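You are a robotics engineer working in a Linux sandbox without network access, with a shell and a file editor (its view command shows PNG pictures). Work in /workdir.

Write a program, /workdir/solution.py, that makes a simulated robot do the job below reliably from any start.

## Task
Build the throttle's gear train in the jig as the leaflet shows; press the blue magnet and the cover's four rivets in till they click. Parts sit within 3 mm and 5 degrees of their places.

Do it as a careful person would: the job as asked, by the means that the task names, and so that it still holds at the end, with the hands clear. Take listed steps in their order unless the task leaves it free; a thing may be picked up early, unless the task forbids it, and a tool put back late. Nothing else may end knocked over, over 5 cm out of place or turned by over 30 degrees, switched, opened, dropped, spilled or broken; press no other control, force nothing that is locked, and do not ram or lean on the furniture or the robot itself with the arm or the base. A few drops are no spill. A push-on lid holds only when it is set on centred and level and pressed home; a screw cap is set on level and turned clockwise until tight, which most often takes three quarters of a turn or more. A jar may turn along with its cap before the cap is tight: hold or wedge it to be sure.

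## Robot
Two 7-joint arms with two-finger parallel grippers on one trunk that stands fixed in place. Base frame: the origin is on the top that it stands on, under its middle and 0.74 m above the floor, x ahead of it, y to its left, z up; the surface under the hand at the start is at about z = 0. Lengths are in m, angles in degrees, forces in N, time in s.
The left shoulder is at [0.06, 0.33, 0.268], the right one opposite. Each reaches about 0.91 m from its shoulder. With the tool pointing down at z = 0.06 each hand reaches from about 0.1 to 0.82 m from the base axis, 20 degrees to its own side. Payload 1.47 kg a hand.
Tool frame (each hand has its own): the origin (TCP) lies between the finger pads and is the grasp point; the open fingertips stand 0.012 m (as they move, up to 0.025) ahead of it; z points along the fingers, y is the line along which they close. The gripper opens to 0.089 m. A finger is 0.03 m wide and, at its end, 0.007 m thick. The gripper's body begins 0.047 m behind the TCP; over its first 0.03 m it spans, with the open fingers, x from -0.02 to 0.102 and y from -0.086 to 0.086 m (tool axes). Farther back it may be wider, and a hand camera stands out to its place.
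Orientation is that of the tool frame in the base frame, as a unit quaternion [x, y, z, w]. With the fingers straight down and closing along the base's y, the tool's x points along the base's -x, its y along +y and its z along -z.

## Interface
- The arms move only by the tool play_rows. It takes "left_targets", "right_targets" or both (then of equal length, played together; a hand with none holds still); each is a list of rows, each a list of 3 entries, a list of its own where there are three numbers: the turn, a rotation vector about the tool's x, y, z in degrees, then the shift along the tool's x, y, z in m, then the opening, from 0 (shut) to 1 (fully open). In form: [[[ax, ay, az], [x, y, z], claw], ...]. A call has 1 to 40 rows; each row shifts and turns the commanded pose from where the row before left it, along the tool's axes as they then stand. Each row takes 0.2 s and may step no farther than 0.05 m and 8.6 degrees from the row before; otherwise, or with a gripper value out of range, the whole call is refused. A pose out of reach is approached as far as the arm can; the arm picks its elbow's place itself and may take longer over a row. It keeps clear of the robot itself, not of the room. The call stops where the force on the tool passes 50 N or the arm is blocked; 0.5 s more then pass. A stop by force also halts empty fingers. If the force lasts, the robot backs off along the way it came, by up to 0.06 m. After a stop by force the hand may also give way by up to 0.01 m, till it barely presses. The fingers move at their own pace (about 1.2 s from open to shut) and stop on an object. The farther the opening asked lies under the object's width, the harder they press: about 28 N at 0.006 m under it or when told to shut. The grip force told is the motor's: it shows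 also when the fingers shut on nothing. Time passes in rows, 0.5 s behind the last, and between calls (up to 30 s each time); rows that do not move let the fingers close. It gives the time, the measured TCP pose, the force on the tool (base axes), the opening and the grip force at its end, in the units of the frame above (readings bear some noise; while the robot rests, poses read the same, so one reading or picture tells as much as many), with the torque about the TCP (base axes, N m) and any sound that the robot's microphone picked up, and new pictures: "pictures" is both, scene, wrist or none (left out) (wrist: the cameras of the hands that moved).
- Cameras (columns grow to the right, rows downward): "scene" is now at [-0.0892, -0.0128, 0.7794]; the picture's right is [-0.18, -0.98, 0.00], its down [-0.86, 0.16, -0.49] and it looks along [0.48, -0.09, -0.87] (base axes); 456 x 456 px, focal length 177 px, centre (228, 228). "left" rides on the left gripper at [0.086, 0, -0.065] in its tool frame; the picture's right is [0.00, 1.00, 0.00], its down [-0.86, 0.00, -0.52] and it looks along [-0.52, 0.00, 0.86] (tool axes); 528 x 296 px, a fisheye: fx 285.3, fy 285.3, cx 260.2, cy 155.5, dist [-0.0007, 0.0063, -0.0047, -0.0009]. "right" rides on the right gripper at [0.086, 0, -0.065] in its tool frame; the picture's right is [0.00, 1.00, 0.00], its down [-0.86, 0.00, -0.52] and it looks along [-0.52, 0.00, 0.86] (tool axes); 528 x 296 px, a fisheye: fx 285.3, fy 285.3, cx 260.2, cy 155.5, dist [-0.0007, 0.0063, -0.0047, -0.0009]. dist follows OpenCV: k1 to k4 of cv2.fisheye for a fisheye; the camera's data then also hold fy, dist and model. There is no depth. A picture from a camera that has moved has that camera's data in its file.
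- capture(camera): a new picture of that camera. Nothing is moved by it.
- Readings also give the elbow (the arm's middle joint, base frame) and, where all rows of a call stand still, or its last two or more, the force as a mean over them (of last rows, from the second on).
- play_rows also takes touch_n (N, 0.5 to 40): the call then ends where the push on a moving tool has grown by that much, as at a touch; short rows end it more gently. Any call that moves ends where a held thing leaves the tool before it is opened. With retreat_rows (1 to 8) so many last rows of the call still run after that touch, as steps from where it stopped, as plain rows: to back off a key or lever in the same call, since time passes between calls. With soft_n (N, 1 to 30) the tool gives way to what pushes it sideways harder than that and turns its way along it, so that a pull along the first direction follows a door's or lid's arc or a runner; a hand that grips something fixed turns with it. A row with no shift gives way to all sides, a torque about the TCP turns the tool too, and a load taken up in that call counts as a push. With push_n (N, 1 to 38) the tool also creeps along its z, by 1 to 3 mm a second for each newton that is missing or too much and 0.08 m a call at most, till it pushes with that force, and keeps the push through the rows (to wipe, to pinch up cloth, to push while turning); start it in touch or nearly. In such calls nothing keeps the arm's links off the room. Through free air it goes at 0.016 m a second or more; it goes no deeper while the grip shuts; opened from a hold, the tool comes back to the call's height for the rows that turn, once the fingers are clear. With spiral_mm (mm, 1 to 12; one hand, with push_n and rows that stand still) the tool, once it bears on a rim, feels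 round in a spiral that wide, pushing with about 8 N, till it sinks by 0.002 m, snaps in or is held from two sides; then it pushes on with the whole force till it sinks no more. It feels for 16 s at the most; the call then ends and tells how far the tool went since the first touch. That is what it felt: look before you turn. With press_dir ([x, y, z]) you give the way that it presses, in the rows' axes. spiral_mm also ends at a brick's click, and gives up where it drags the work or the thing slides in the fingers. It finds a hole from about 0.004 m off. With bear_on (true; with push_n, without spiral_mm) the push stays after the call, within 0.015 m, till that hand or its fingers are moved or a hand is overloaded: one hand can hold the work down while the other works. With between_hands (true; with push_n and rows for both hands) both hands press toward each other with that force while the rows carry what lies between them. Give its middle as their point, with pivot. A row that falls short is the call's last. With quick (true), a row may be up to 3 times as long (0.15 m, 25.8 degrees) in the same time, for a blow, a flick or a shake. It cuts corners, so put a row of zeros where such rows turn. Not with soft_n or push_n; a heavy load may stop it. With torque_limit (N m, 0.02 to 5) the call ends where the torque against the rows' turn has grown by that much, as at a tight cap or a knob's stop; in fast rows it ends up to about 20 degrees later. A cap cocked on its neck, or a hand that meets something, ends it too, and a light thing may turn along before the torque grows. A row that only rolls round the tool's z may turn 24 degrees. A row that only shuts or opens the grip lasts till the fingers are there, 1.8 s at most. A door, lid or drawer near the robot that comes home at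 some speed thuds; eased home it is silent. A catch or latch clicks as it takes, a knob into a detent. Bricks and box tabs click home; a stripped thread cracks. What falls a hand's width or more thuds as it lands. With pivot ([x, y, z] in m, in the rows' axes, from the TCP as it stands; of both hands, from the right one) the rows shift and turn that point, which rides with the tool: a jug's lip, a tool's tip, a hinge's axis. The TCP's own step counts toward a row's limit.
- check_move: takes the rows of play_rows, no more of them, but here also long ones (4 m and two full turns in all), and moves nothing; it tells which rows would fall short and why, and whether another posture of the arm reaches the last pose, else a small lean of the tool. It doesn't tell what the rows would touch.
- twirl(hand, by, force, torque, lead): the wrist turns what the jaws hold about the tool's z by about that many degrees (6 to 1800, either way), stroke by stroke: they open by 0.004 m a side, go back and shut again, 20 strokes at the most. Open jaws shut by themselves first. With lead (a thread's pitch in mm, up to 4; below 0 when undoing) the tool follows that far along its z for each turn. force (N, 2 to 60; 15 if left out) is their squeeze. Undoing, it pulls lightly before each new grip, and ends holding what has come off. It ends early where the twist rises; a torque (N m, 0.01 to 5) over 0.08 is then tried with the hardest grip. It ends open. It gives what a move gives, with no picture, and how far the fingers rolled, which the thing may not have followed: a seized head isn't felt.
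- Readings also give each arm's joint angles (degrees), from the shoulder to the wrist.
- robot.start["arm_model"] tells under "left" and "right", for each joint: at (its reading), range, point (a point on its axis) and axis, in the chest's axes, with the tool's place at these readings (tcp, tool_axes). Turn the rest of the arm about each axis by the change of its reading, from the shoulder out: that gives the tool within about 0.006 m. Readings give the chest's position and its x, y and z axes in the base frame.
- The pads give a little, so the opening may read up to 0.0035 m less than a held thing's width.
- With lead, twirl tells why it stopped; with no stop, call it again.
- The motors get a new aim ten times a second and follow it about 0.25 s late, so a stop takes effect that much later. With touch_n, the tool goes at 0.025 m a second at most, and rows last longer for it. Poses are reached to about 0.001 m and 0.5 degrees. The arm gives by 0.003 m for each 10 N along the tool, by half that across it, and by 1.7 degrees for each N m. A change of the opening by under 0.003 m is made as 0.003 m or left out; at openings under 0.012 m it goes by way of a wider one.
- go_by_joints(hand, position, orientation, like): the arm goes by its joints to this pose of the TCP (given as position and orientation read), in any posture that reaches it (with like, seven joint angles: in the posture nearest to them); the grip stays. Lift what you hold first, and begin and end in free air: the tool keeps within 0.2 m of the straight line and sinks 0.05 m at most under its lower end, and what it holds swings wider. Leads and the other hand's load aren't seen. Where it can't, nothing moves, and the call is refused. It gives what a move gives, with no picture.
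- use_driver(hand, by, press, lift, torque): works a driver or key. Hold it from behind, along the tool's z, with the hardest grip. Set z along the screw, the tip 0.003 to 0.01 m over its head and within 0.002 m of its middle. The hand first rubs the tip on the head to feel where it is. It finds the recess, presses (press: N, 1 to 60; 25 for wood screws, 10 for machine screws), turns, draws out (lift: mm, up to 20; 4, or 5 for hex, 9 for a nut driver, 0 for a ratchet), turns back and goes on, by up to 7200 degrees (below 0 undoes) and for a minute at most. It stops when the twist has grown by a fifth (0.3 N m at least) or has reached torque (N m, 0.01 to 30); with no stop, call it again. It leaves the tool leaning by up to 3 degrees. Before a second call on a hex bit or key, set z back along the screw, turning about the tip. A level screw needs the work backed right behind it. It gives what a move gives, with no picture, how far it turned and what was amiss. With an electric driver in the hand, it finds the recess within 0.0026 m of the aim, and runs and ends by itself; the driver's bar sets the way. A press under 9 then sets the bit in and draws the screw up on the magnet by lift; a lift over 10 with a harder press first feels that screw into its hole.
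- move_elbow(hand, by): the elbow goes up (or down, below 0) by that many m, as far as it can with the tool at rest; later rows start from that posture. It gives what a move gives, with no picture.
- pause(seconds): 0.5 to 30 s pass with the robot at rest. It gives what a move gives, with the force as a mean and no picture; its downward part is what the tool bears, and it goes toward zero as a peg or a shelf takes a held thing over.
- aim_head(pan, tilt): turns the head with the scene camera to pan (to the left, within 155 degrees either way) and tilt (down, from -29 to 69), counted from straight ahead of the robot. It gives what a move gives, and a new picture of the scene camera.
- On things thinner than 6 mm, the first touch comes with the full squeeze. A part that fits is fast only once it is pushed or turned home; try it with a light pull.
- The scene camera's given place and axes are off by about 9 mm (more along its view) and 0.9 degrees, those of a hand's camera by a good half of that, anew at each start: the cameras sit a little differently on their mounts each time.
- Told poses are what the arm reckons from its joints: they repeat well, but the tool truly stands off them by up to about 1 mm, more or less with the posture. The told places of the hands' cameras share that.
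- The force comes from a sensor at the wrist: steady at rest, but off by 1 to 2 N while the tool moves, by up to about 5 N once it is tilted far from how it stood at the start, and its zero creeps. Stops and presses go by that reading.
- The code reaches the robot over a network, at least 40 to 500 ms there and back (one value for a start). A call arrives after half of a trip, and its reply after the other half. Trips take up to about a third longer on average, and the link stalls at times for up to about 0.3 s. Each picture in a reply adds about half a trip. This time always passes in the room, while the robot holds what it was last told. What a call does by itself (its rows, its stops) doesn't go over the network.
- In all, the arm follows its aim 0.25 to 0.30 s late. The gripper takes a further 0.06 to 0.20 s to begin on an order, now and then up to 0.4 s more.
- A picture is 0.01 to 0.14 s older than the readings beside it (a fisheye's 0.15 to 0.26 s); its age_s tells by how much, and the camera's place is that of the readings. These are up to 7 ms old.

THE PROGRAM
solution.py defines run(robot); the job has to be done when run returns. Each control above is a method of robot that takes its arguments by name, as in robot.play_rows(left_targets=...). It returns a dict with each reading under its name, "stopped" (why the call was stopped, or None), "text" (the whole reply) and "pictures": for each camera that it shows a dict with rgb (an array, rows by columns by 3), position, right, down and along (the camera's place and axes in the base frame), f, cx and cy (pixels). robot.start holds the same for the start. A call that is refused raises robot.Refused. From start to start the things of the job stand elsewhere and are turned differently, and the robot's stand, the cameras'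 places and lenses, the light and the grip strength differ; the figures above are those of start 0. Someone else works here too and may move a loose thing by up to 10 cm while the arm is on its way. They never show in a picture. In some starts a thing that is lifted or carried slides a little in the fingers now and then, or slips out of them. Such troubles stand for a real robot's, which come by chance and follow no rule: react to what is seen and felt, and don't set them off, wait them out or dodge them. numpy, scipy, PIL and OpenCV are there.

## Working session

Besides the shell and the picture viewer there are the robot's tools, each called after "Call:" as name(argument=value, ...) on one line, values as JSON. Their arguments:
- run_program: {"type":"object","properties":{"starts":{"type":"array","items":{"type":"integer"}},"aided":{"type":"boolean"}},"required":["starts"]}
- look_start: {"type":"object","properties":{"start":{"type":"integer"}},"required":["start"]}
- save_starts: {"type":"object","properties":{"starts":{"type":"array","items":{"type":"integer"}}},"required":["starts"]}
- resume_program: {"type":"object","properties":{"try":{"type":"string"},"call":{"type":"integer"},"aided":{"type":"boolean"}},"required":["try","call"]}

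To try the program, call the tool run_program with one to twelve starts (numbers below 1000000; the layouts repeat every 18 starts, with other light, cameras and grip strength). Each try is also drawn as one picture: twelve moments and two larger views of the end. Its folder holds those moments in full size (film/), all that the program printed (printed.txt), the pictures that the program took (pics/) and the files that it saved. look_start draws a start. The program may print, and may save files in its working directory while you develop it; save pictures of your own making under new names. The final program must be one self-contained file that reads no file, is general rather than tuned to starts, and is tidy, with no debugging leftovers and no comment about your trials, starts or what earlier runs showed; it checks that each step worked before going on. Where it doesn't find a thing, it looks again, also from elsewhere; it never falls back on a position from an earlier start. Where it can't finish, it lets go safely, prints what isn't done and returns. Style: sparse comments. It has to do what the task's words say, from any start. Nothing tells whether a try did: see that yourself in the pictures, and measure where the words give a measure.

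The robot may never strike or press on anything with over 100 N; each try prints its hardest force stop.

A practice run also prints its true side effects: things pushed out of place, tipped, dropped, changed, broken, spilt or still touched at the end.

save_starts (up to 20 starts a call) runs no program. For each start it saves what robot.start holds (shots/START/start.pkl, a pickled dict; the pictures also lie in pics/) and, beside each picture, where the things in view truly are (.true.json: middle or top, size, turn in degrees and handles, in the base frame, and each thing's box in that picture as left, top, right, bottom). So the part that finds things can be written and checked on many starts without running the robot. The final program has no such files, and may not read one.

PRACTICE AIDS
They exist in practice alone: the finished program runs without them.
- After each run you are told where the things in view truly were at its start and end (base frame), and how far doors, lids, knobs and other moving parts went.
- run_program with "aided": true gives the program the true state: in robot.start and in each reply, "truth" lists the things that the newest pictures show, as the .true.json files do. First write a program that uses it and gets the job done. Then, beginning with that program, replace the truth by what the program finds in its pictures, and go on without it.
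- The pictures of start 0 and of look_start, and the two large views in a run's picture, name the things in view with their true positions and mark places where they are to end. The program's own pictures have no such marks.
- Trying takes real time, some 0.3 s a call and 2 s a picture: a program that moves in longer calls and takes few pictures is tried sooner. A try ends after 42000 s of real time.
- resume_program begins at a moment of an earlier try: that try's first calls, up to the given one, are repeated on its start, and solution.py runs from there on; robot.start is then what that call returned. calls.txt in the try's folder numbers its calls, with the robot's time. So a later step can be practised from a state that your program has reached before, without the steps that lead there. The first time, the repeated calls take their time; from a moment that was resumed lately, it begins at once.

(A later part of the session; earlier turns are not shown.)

View /workdir/v/scenes0.png

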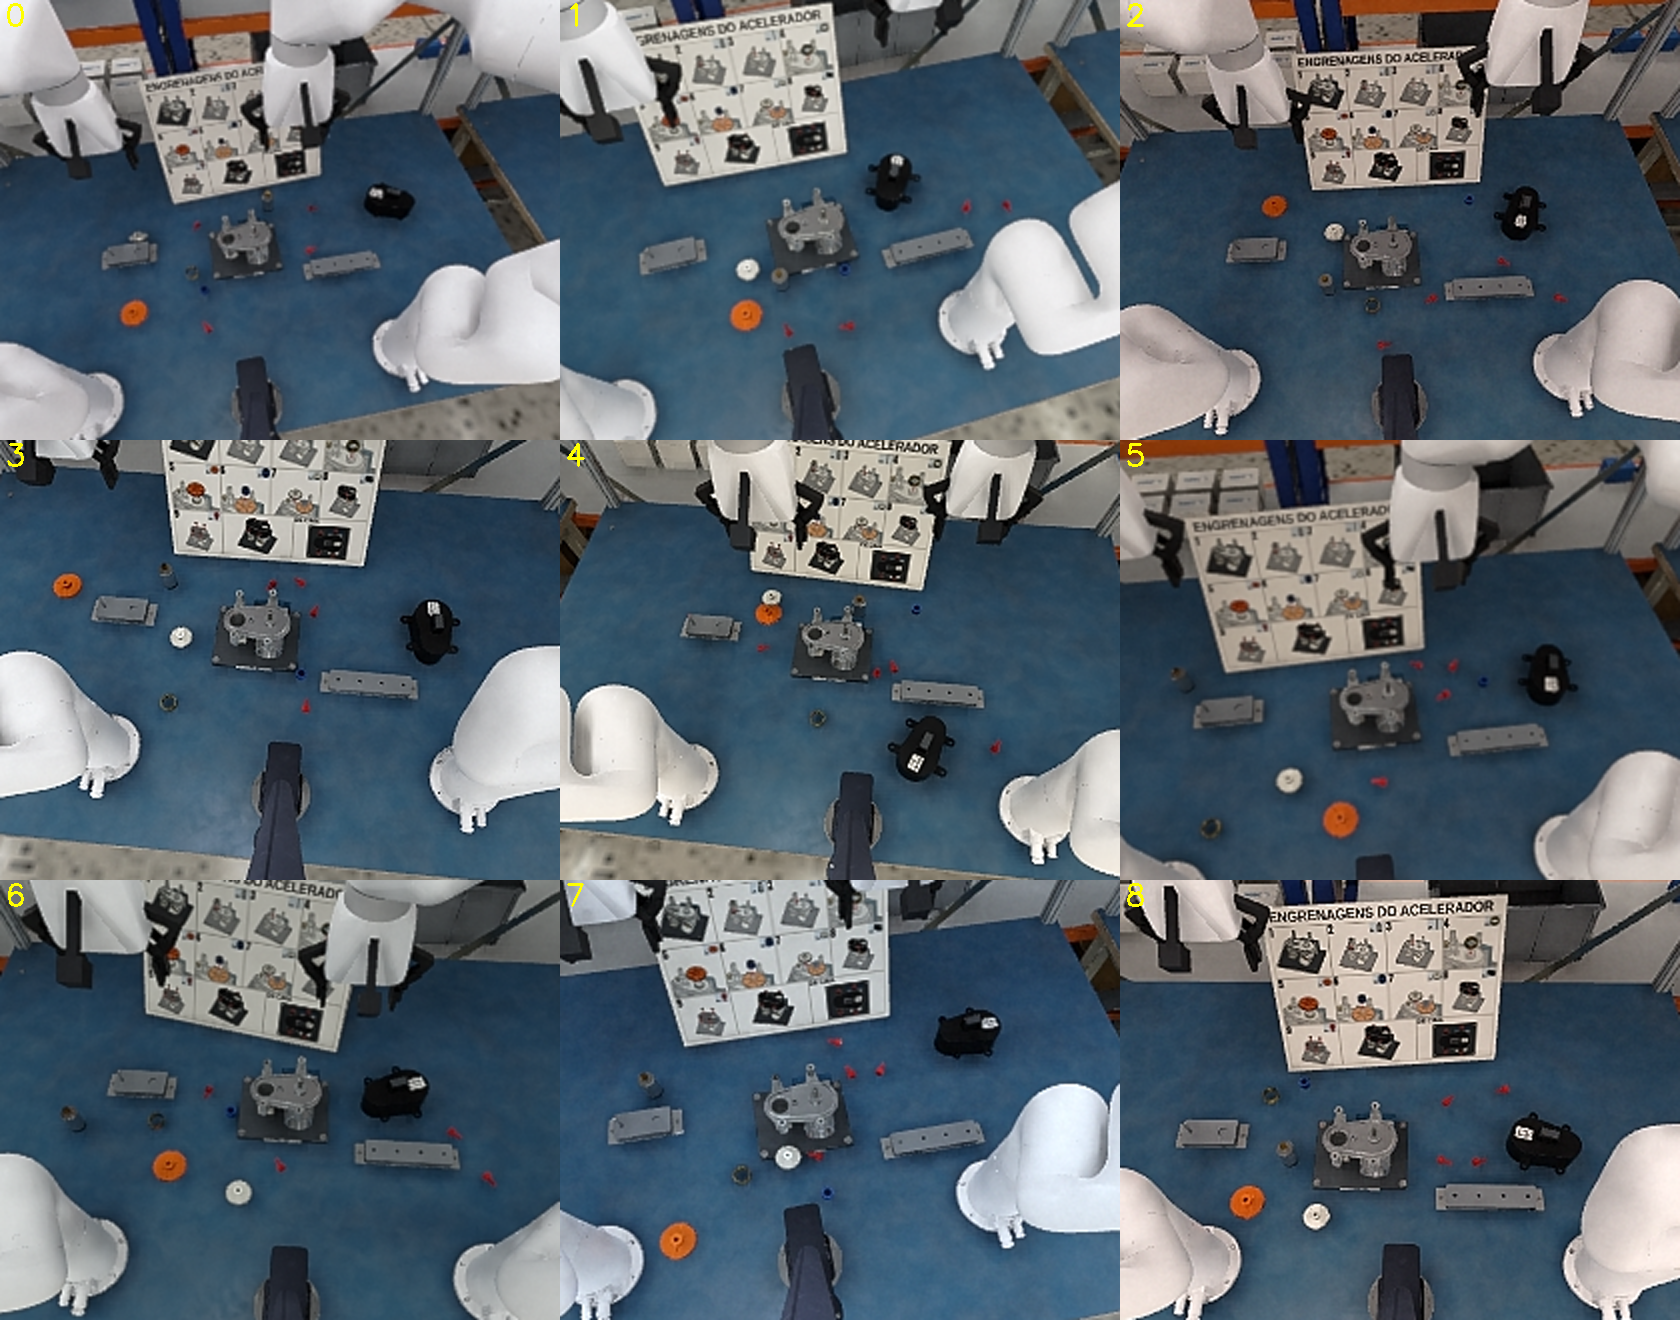

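View /workdir/v/scenes1.png

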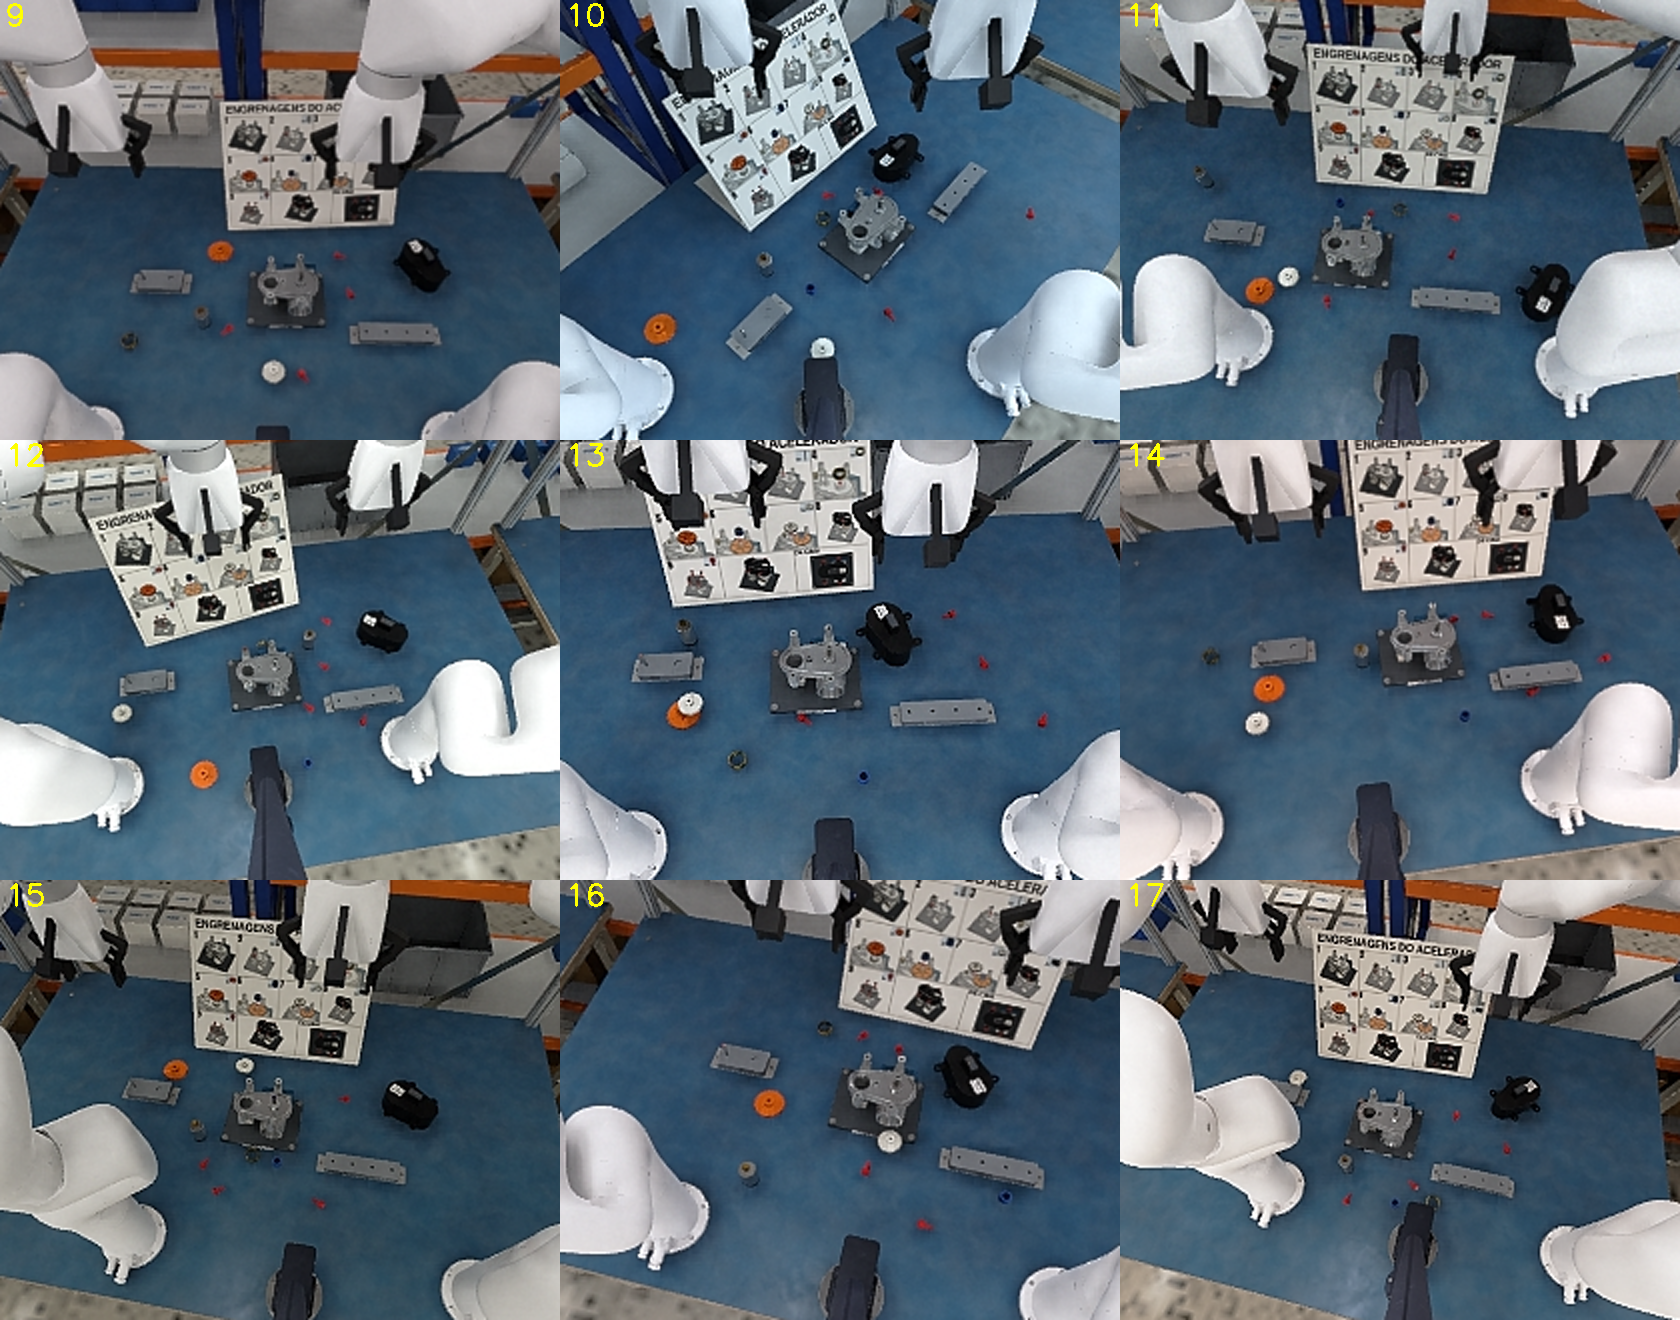

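```bash
cd /workdir; cat > base.py <<'EOF'
import numpy as np, cv2, pickle, json
from scipy.spatial.transform import Rotation as Rot

def Rz(d): return Rot.from_euler('z', d, degrees=True).as_matrix()
def Ry(d): return Rot.from_euler('y', d, degrees=True).as_matrix()
def Rx(d): return Rot.from_euler('x', d, degrees=True).as_matrix()
DOWN = np.diag([-1., 1., -1.])
CAM = np.array([0.086, 0, -0.065])
CAM_AL = np.array([-0.516, 0, 0.857])
def tool(yaw=0, pitch=0):
    # pitch>0: fingers point forward (away from the camera side)
    return Rz(yaw) @ Ry(-pitch) @ DOWN

class Bot:
    def __init__(s, robot):
        s.r = robot; s.last = dict(robot.start); s.open = {'left': 1., 'right': 1.}
        for h in s.open:
            s.open[h] = min(1, s.last[h+'_gripper_width']/0.0888)
        s.n = 0
    def upd(s, rep):
        for k, v in rep.items():
            s.last[k] = v
        return rep
    def pose(s, h):
        return np.array(s.last[h+'_position']), Rot.from_quat(s.last[h+'_orientation']).as_matrix()
    def rows(s, p0, R0, p, R, op, step=0.045, turn=8.0):
        rv = Rot.from_matrix(R0.T @ R).as_rotvec()
        n = max(1, int(np.ceil(max(np.linalg.norm(p-p0)/step, np.degrees(np.linalg.norm(rv))/turn))))
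        out = []; Rc = R0
        for i in range(n):
            out.append([np.degrees(rv/n).tolist(), (Rc.T @ (p-p0)/n).tolist(), float(op)])
            Rc = Rc @ Rot.from_rotvec(rv/n).as_matrix()
        return out
    def move(s, h, p=None, R=None, op=None, step=0.045, turn=8.0, **kw):
        p0, R0 = s.pose(h)
        p = p0 if p is None else np.array(p, float); R = R0 if R is None else R
        if op is not None: s.open[h] = op
        rows = s.rows(p0, R0, p, R, s.open[h], step, turn)
        while rows:
            rep = s.upd(s.r.play_rows(**{h+'_targets': rows[:40]}, **kw)); rows = rows[40:]
            if rep['stopped']: print('STOP', rep['stopped']); break
        p1, R1 = s.pose(h)
        print('move', h, np.round(p, 4), 'err mm', np.round((p1-p)*1e3, 1), 'deg %.2f' % np.degrees(Rot.from_matrix(R1.T@R).magnitude()), 'F', rep[h+'_contact_force'], 'J', rep[h+'_joint angles'], 't', rep['t'])
        return rep
    def look(s, h, target, dist, R):
        cam = np.array(target) - R @ CAM_AL * dist
        s.move(h, cam - R @ CAM, R)
    def snap(s, cam, name):
        rep = s.upd(s.r.capture(camera=cam))
        pic = rep['pictures'][cam]
        d = dict(pic); d['truth'] = rep.get('truth')
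        if cam != 'scene':
            d['tcp'], d['R'] = s.pose(cam); d['width'] = s.last[cam+'_gripper_width']
        pickle.dump(d, open(f'x_{name}.pkl', 'wb'))
        return pic
EOF
cat > ex1.py <<'EOF'
def run(robot):
    b = Bot(robot)
    T = robot.start['truth']
    print(T)
    b.move('left', [0.3, 0.4, 0.3])
    h = 'right'
    lf = [t for t in T if t['name'].endswith('leaflet')][0] if isinstance(T, list) else None
    c = np.array(lf['centre']); yaw = lf['yaw'] + 90
    R = tool(yaw, 35)
    b.move(h, [0.35, -0.1, 0.33], R)
    b.look(h, c + Rz(yaw) @ [-0.048, 0, 0], 0.33, R)
    b.snap(h, 'leaf_all')
    for i, z in enumerate([0.2, 0.125, 0.05]):
        for j, y in enumerate([0.15, 0.05, -0.05, -0.15]):
            t = c + Rz(yaw) @ [-0.0965 + 0.0965*z/0.265, y, z-0.133]
            Rr = R if i < 2 else tool(yaw, 5)
            if i == 2: t[2] += 0.0
            b.look(h, t, 0.14 if i < 2 else 0.175, Rr)
            b.snap(h, f'leaf_{i}{j}')
EOF
cat base.py ex1.py > solution.py
```

```text
(no output)
```

Call:
run_program(starts=[6], aided=true)

```text
start 6: the program ran to its end; ended at 33 s after 28 calls; force stops 0; side effects: none; picture: runs/003_start6/film.png
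truly, at the start (base frame, m): drive motor middle [0.304, 0.415, 0.032], turned 172.0 degrees; idler axle middle [0.4, 0.345, 0.029], turned -90.0 degrees; coil spring middle [0.321, 0.266, 0.006], turned -63.0 degrees; throttle gear middle [0.231, 0.226, 0.008], turned 176.0 degrees; idler gear middle [0.184, 0.094, 0.014], turned -130.0 degrees; gear cover middle [0.397, -0.183, 0.035], turned -70.0 degrees; magnet rotor middle [0.35, 0.127, 0.007], turned -92.0 degrees; push rivet middle [0.389, 0.177, 0.007], turned 165.0 degrees; push rivet middle [0.24, -0.348, 0.007], turned -145.0 degrees; push rivet middle [0.246, 0.027, 0.007], turned 30.0 degrees; push rivet middle [0.328, -0.296, 0.007], turned -129.0 degrees; gear train leaflet middle [0.641, 0.115, 0.133], turned -101.0 degrees
truly, at the end (base frame, m): drive motor middle [0.304, 0.415, 0.032], turned 172.0 degrees; coil spring middle [0.321, 0.266, 0.006], turned -63.0 degrees; throttle gear middle [0.231, 0.226, 0.008], turned 176.0 degrees; idler gear middle [0.184, 0.094, 0.014], turned -130.0 degrees; gear cover middle [0.397, -0.183, 0.035], turned -70.0 degrees; magnet rotor middle [0.35, 0.127, 0.007], turned -92.0 degrees; push rivet middle [0.389, 0.177, 0.007], turned 165.0 degrees; push rivet middle [0.24, -0.348, 0.007], turned -145.0 degrees; push rivet middle [0.246, 0.027, 0.007], turned 30.0 degrees; push rivet middle [0.328, -0.296, 0.007], turned -129.0 degrees; gear train leaflet middle [0.641, 0.115, 0.133], turned -101.0 degrees
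.007], 'size': [0.014, 0.014, 0.026], 'yaw': 30.0, 'tilt': 90, 'foot_top_z': [0.0, 0.014]}, {'name': 'push rivet', 'centre': [0.328, -0.296, 0.007], 'size': [0.014, 0.014, 0.026], 'yaw': -129.0, 'tilt': 90, 'foot_top_z': [0.0, 0.014]}, {'name': 'gear train leaflet', 'centre': [0.641, 0.115, 0.133], 'size': [0.42, 0.193, 0.265], 'yaw': -101.0, 'tilt': 0, 'foot_top_z': [0.0, 0.265]}]
move left [0.3 0.4 0.3] err mm [-0.5 -0.5 -0.3] deg 0.16 F [0.4, 0.2, 0.0] J [49.1, -66.1, -36.2, 139.8, -33.3, 99.6, -153.8] t 1.8
move right [ 0.35 -0.1   0.33] err mm [ 0.  -0.7  0. ] deg 0.14 F [-0.1, 0.3, 0.0] J [37.6, -37.1, 13.8, 141.4, -25.6, 59.2, -108.6] t 3.6
move right [0.4035 0.1612 0.2631] err mm [0.3 0.2 0.9] deg 0.28 F [-0.4, 0.1, -0.2] J [41.0, 19.9, 30.4, 94.6, -48.1, 69.5, -81.1] t 6.5
move right [0.6265 0.2706 0.2529] err mm [-64.5 -31.3   1. ] deg 0.22 F [0.0, -0.1, -0.2] J [54.1, 64.8, 21.2, 22.6, -52.6, 83.7, -106.3] t 9.6
move right [0.6074 0.1725 0.2529] err mm [ 0.8 -0.7  1.2] deg 0.27 F [0.4, 0.1, 0.0] J [40.7, 47.0, 20.1, 55.0, -49.4, 69.7, -102.3] t 11.3
move right [0.5883 0.0743 0.2529] err mm [-0.9  0.3 -0.5] deg 0.46 F [-0.1, 0.1, 0.1] J [28.2, 25.2, 21.4, 89.9, -48.3, 55.4, -98.1] t 13.0
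move right [ 0.5693 -0.0239  0.2529] err mm [ 1.  -0.4 -0.1] deg 0.17 F [-0.1, 0.1, -0.1] J [18.6, 9.4, 20.4, 111.1, -44.1, 44.2, -102.8] t 14.7
move right [0.5997 0.2758 0.1779] err mm [ -5.8 -38.3  10.1] deg 0.31 F [-0.2, 0.0, -0.2] J [52.6, 71.9, 17.2, 20.2, -49.4, 77.2, -106.6] t 18.4
move right [0.5806 0.1777 0.1779] err mm [-0.1  0.1  0.2] deg 0.43 F [0.1, 0.7, 0.3] J [40.5, 45.4, 19.0, 69.1, -52.6, 60.7, -92.5] t 20.1
move right [0.5615 0.0795 0.1779] err mm [-0.4  0.8  0.1] deg 0.52 F [-0.1, 0.1, -0.1] J [31.3, 27.4, 18.9, 97.4, -53.6, 49.8, -88.3] t 22.6
move right [ 0.5424 -0.0186  0.1779] err mm [-1.2 -0.4  0.3] deg 0.22 F [0.1, 0.2, 0.0] J [22.7, 12.1, 17.4, 119.0, -53.7, 37.8, -89.5] t 24.2
move right [0.5813 0.2794 0.1343] err mm [-11.4 -71.6  10.7] deg 6.98 F [-0.1, 0.3, 0.1] J [47.0, 73.0, 18.9, 18.0, -28.7, 84.5, -115.9] t 26.9
move right [0.5622 0.1813 0.1343] err mm [ 1.4 -1.6  0. ] deg 0.31 F [0.0, 0.5, 0.2] J [37.6, 60.8, 23.7, 42.8, -25.8, 77.4, -114.2] t 29.1
move right [0.5431 0.0831 0.1343] err mm [-1.5  0.2 -0.1] deg 0.26 F [-0.3, 0.3, 0.3] J [21.3, 37.6, 27.4, 84.7, -23.5, 59.7, -114.1] t 30.8
move right [ 0.524  -0.0151  0.1343] err mm [ 1.4 -0.   0.2] deg 0.12 F [0.5, -0.1, -0.1] J [9.2, 23.4, 29.3, 106.4, -19.4, 51.1, -121.0] t 32.7
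```

```bash
cd /workdir; ls runs/003_start6 runs/003_start6/*/ | head -80; cat > mont.py <<'EOF'
import sys,pickle,cv2,numpy as np,glob
# mont.py out scale cols files...
out,sc,cols=sys.argv[1],float(sys.argv[2]),int(sys.argv[3])
ims=[]
for f in sys.argv[4:]:
    if f.endswith('.pkl'): im=pickle.load(open(f,'rb'))['rgb'][...,::-1]
    else: im=cv2.imread(f)
    if im.shape[0]==296: im=im[::-1,::-1]
    im=cv2.resize(np.ascontiguousarray(im),None,fx=sc,fy=sc,interpolation=cv2.INTER_CUBIC)
    cv2.putText(im,f.split('/')[-1][:-4],(5,15),0,0.5,(0,255,255),1)
    ims.append(im)
H=max(i.shape[0] for i in ims);W=max(i.shape[1] for i in ims)
ims=[np.pad(i,((0,H-i.shape[0]),(0,W-i.shape[1]),(0,0))) for i in ims]
while len(ims)%cols: ims.append(ims[0]*0)
cv2.imwrite(out,np.vstack([np.hstack(ims[i:i+cols]) for i in range(0,len(ims),cols)]))
EOF
R=runs/003_start6; python3 mont.py v/a.png 3 1 $(find $R -name x_leaf_all.pkl); python3 mont.py v/b.png 1.8 2 $(find $R -name 'x_leaf_0*.pkl'|sort);python3 mont.py v/c.png 1.8 2 $(find $R -name 'x_leaf_1*.pkl'|sort);python3 mont.py v/d.png 1.8 2 $(find $R -name 'x_leaf_2*.pkl'|sort)
```

```text
runs/003_start6:
calls.txt
film
film.png
pics
printed.txt
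solution.py
x_leaf_00.pkl
x_leaf_01.pkl
x_leaf_02.pkl
x_leaf_03.pkl
x_leaf_10.pkl
x_leaf_11.pkl
x_leaf_12.pkl
x_leaf_13.pkl
x_leaf_20.pkl
x_leaf_21.pkl
x_leaf_22.pkl
x_leaf_23.pkl
x_leaf_all.pkl

runs/003_start6/film/:
00_0s.png
01_7s.png
02_7s.png
03_13s.png
04_13s.png
05_18s.png
06_18s.png
07_24s.png
08_24s.png
09_29s.png
10_29s.png
11_33s.png

runs/003_start6/pics/:
000_left.json
000_left.png
000_right.json
000_right.png
000_scene.json
000_scene.png
005_right.json
005_right.png
007_right.json
007_right.png
009_right.json
009_right.png
012_right.json
012_right.png
014_right.json
014_right.png
017_right.json
017_right.png
019_right.json
019_right.png
021_right.json
021_right.png
024_right.json
024_right.png
026_right.json
026_right.png
028_right.json
028_right.png
031_right.json
031_right.png
033_right.json
033_right.png
```

View /workdir/v/a.png

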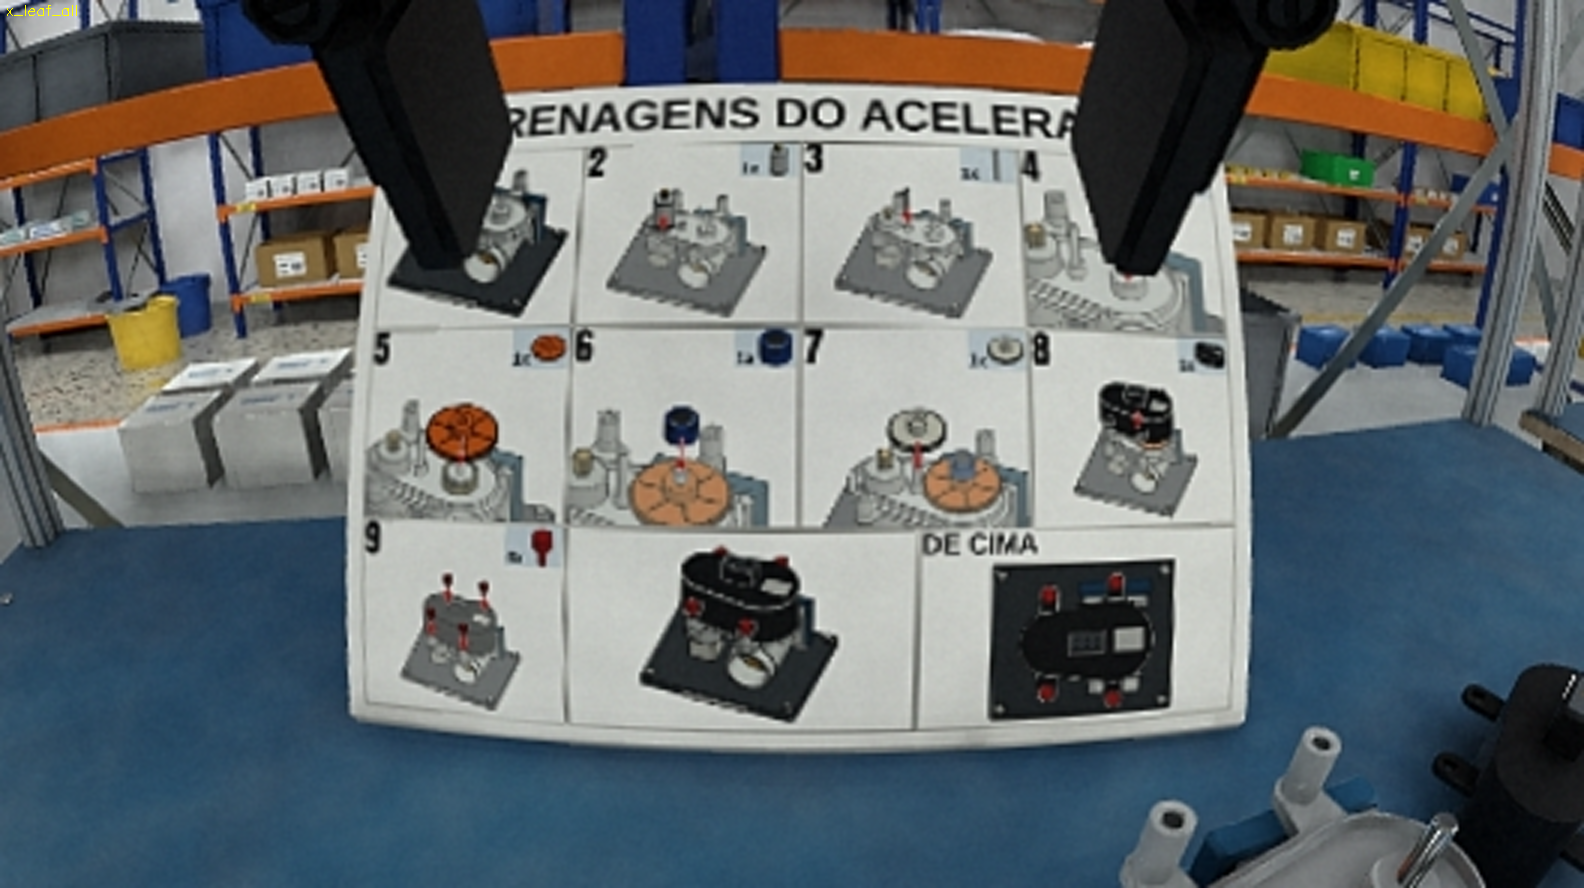

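View /workdir/v/b.png

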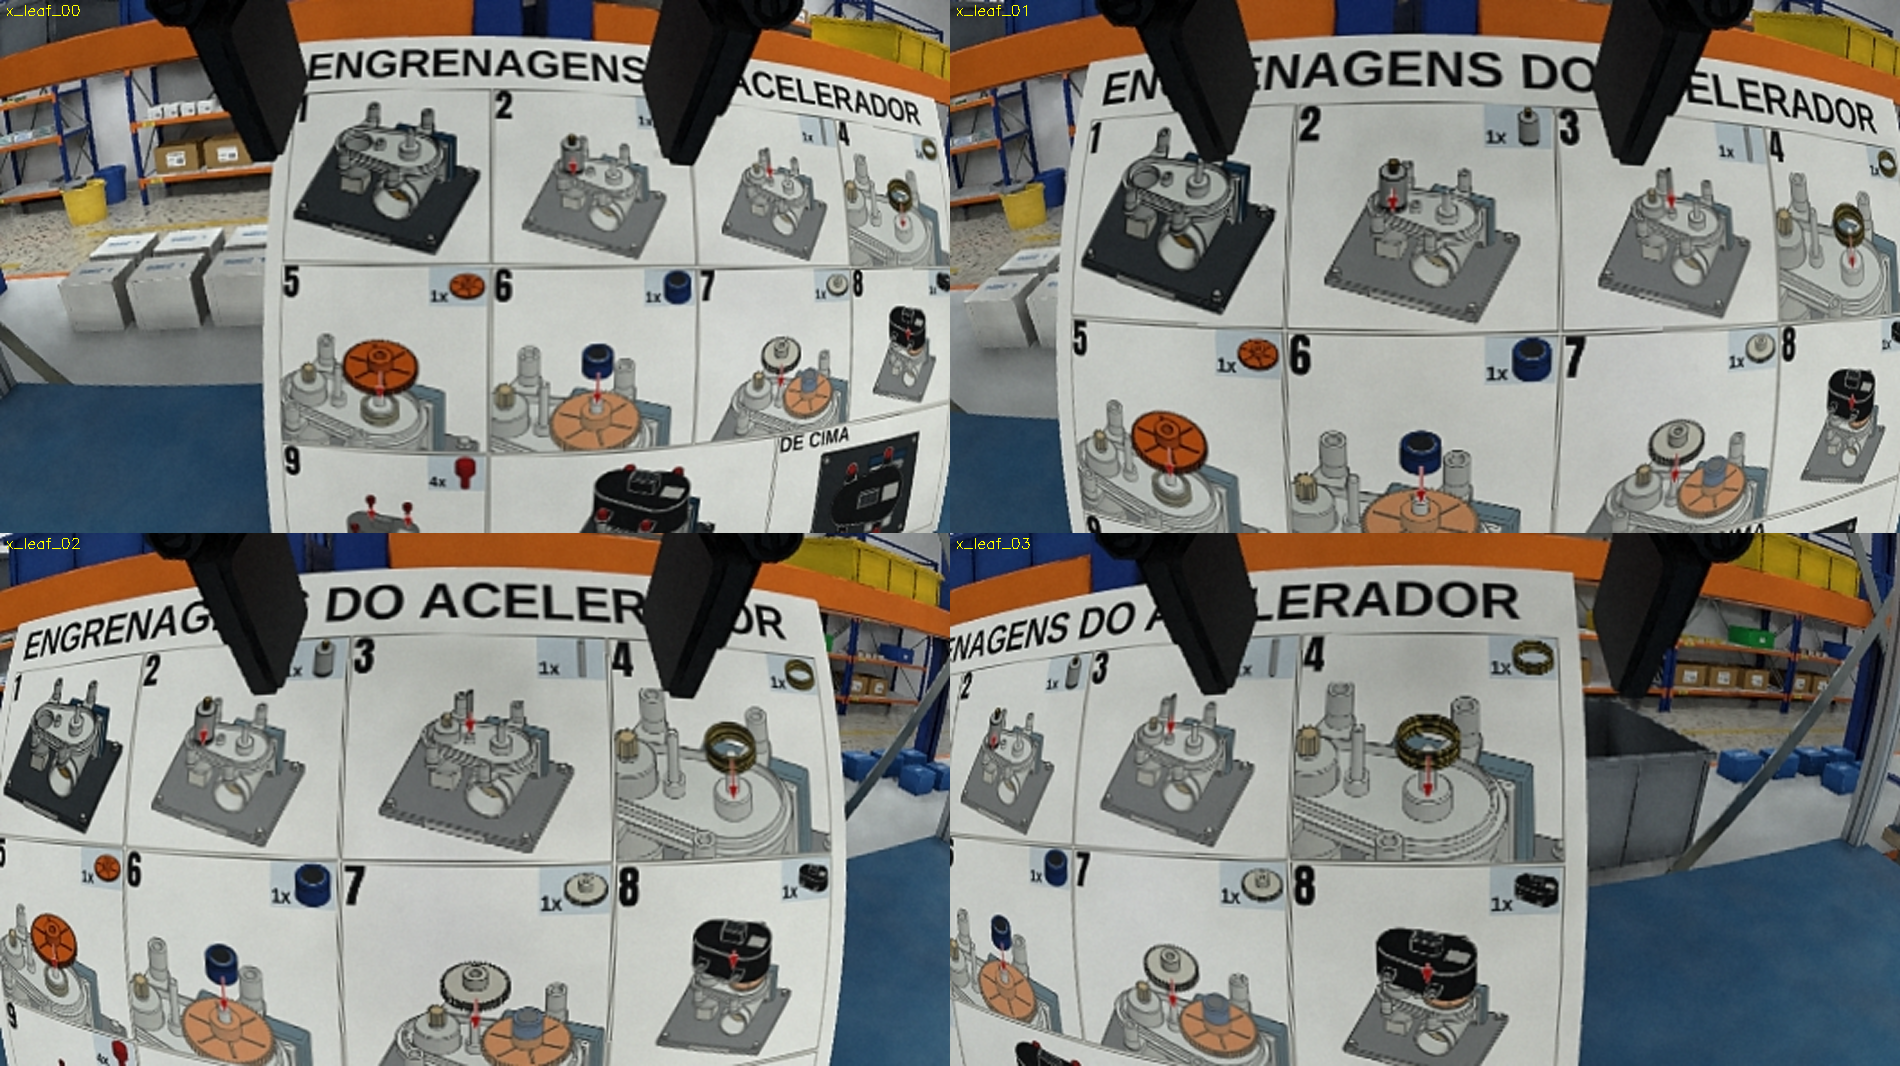

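View /workdir/v/c.png

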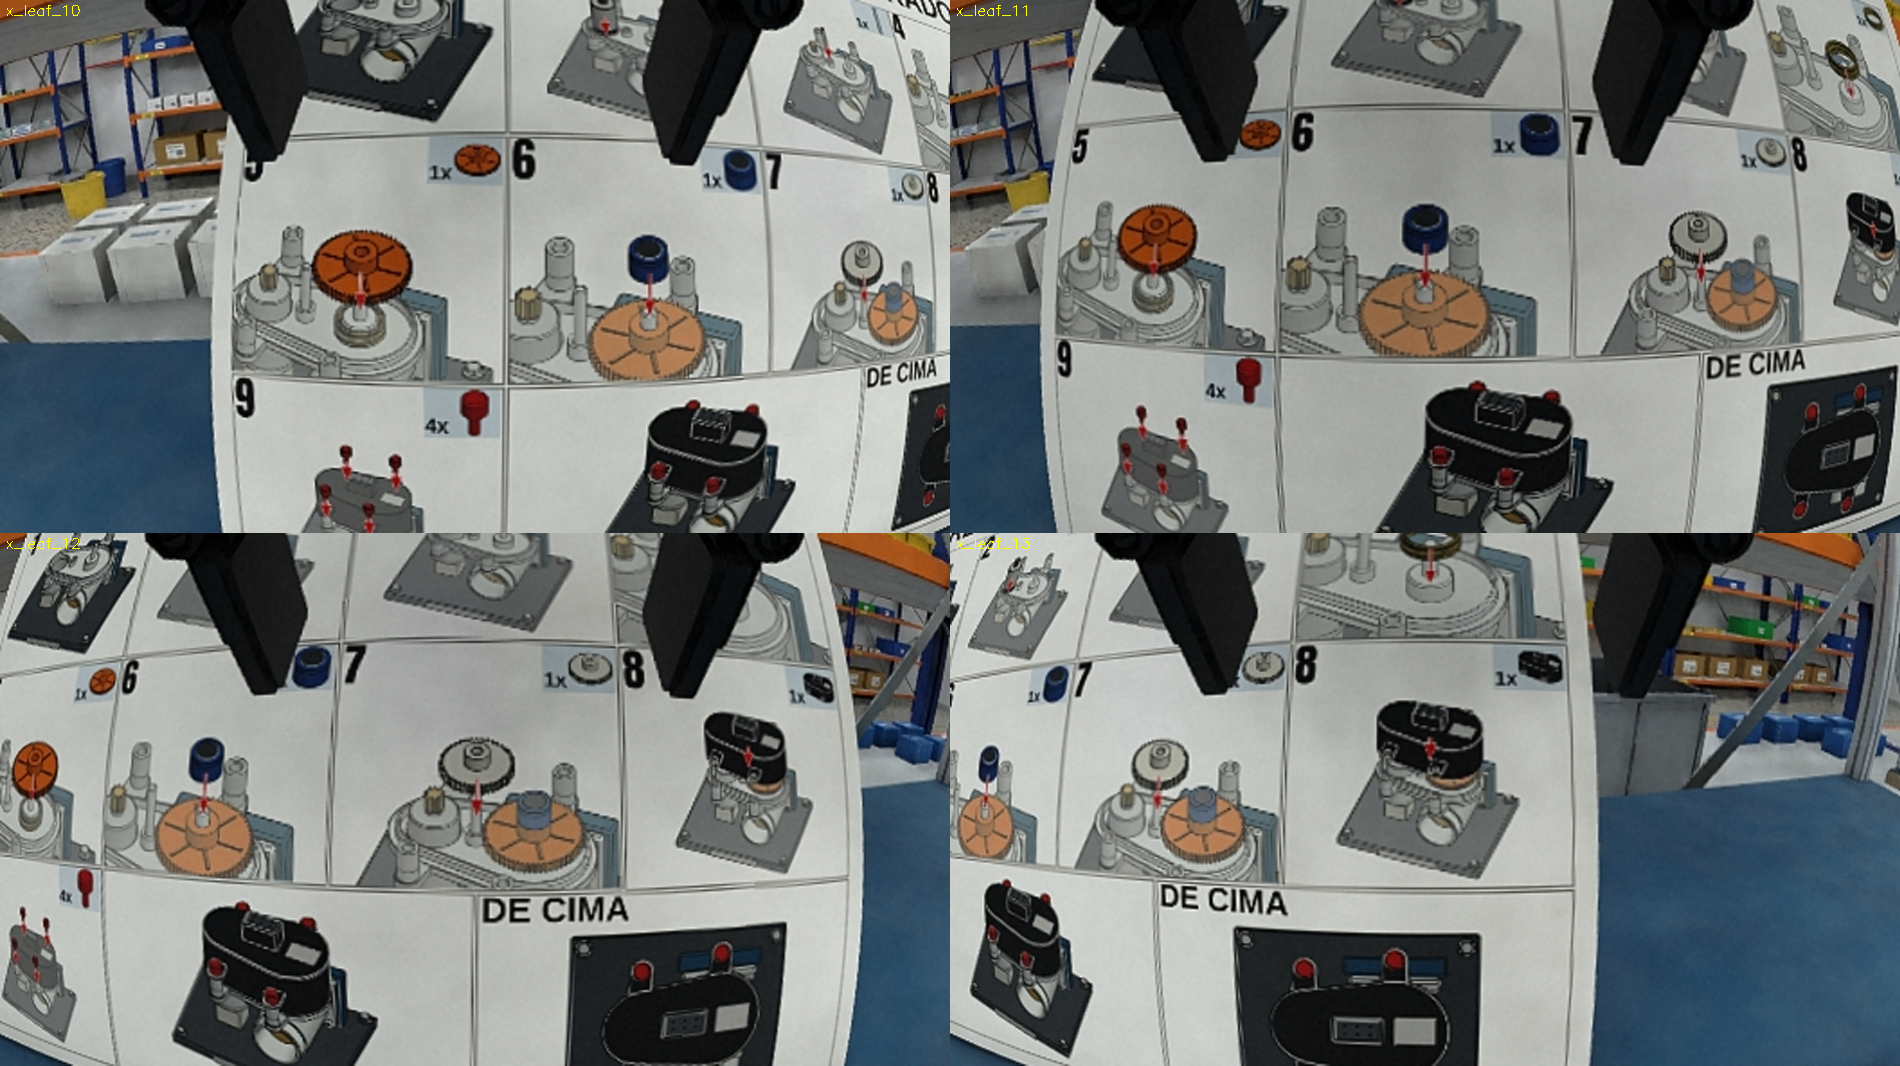

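View /workdir/v/d.png

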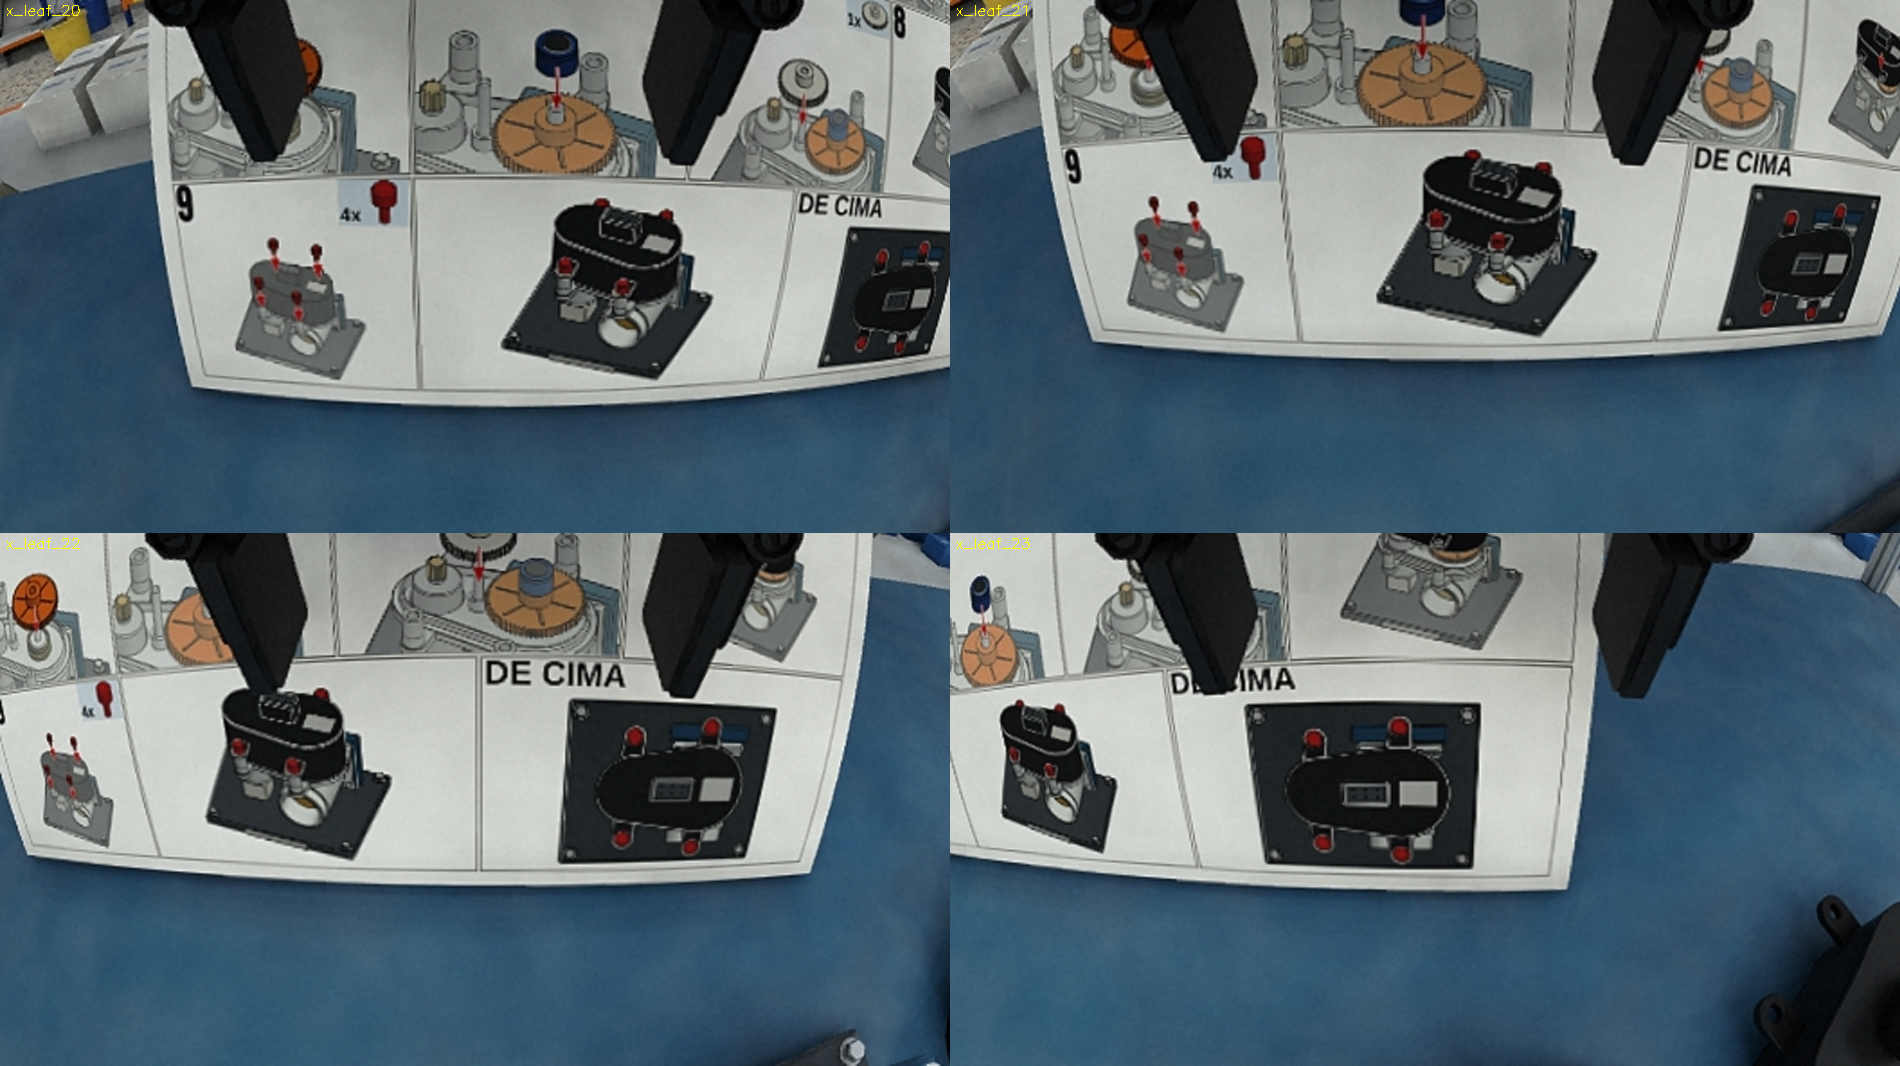

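```bash
cd /workdir; cat > ex2.py <<'EOF'
def run(robot):
    b = Bot(robot)
    T = robot.start['truth']
    J = np.array([0.35, 0.035, 0.07])
    b.move('left', [0.3, 0.42, 0.3])
    h = 'right'
    k = 0
    for yaw, pitch, d in [(0, -31, 0.25), (0, -31, 0.17), (0, 0, 0.19), (0, 25, 0.2), (45, 0, 0.19), (90, 0, 0.19), (90, 25, 0.2), (135, 0, 0.2), (60,-31,0.18), (-45, 0, 0.2), (-90, 0, 0.2)]:
        R = tool(yaw, pitch)
        p = b.pose(h)[0]
        b.look(h, J, d, R)
        b.snap(h, f'jig_{k:02d}'); k += 1
    b.move(h, [0.3, -0.2, 0.25], tool(0, 0))
    cov = [t for t in T if t['name'] == 'gear cover'][0]
    for i, (yaw, pitch, d) in enumerate([(0, -31, 0.2), (0, 20, 0.2), (70, 10, 0.2)]):
        b.look(h, cov['centre'], d, tool(yaw, pitch)); b.snap(h, f'cover_{i}')
    for i, (yaw, pitch, d) in enumerate([(0, -31, 0.17), (0, 15, 0.17)]):
        b.look(h, [0.27, -0.19, 0.02], d, tool(yaw, pitch)); b.snap(h, f'rack_{i}')
    b.look(h, [0.328, -0.296, 0.007], 0.125, tool(0, -20)); b.snap(h, f'rivet_0')
    b.move(h, [0.3, -0.3, 0.3], tool(0, 0))
    h = 'left'
    for n in ['drive motor', 'idler axle', 'coil spring', 'throttle gear', 'idler gear', 'magnet rotor']:
        t = [t for t in T if t['name'] == n][0]
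        c = np.array(t['centre']); 
        yaw = -30 if n != 'magnet rotor' else -70
        for i, (pitch, d) in enumerate([(-31, 0.135), (15, 0.14)]):
            if n == 'magnet rotor': d += 0.04
            b.look(h, c + [0, 0, c[2]*0.7], d, tool(yaw if n!='magnet rotor' else -40, pitch)); b.snap(h, n.replace(' ', '_') + f'_{i}')
        b.move(h, b.pose(h)[0] + [0, 0, 0.07])
EOF
cat base.py ex2.py > solution.py
```

```text
(no output)
```

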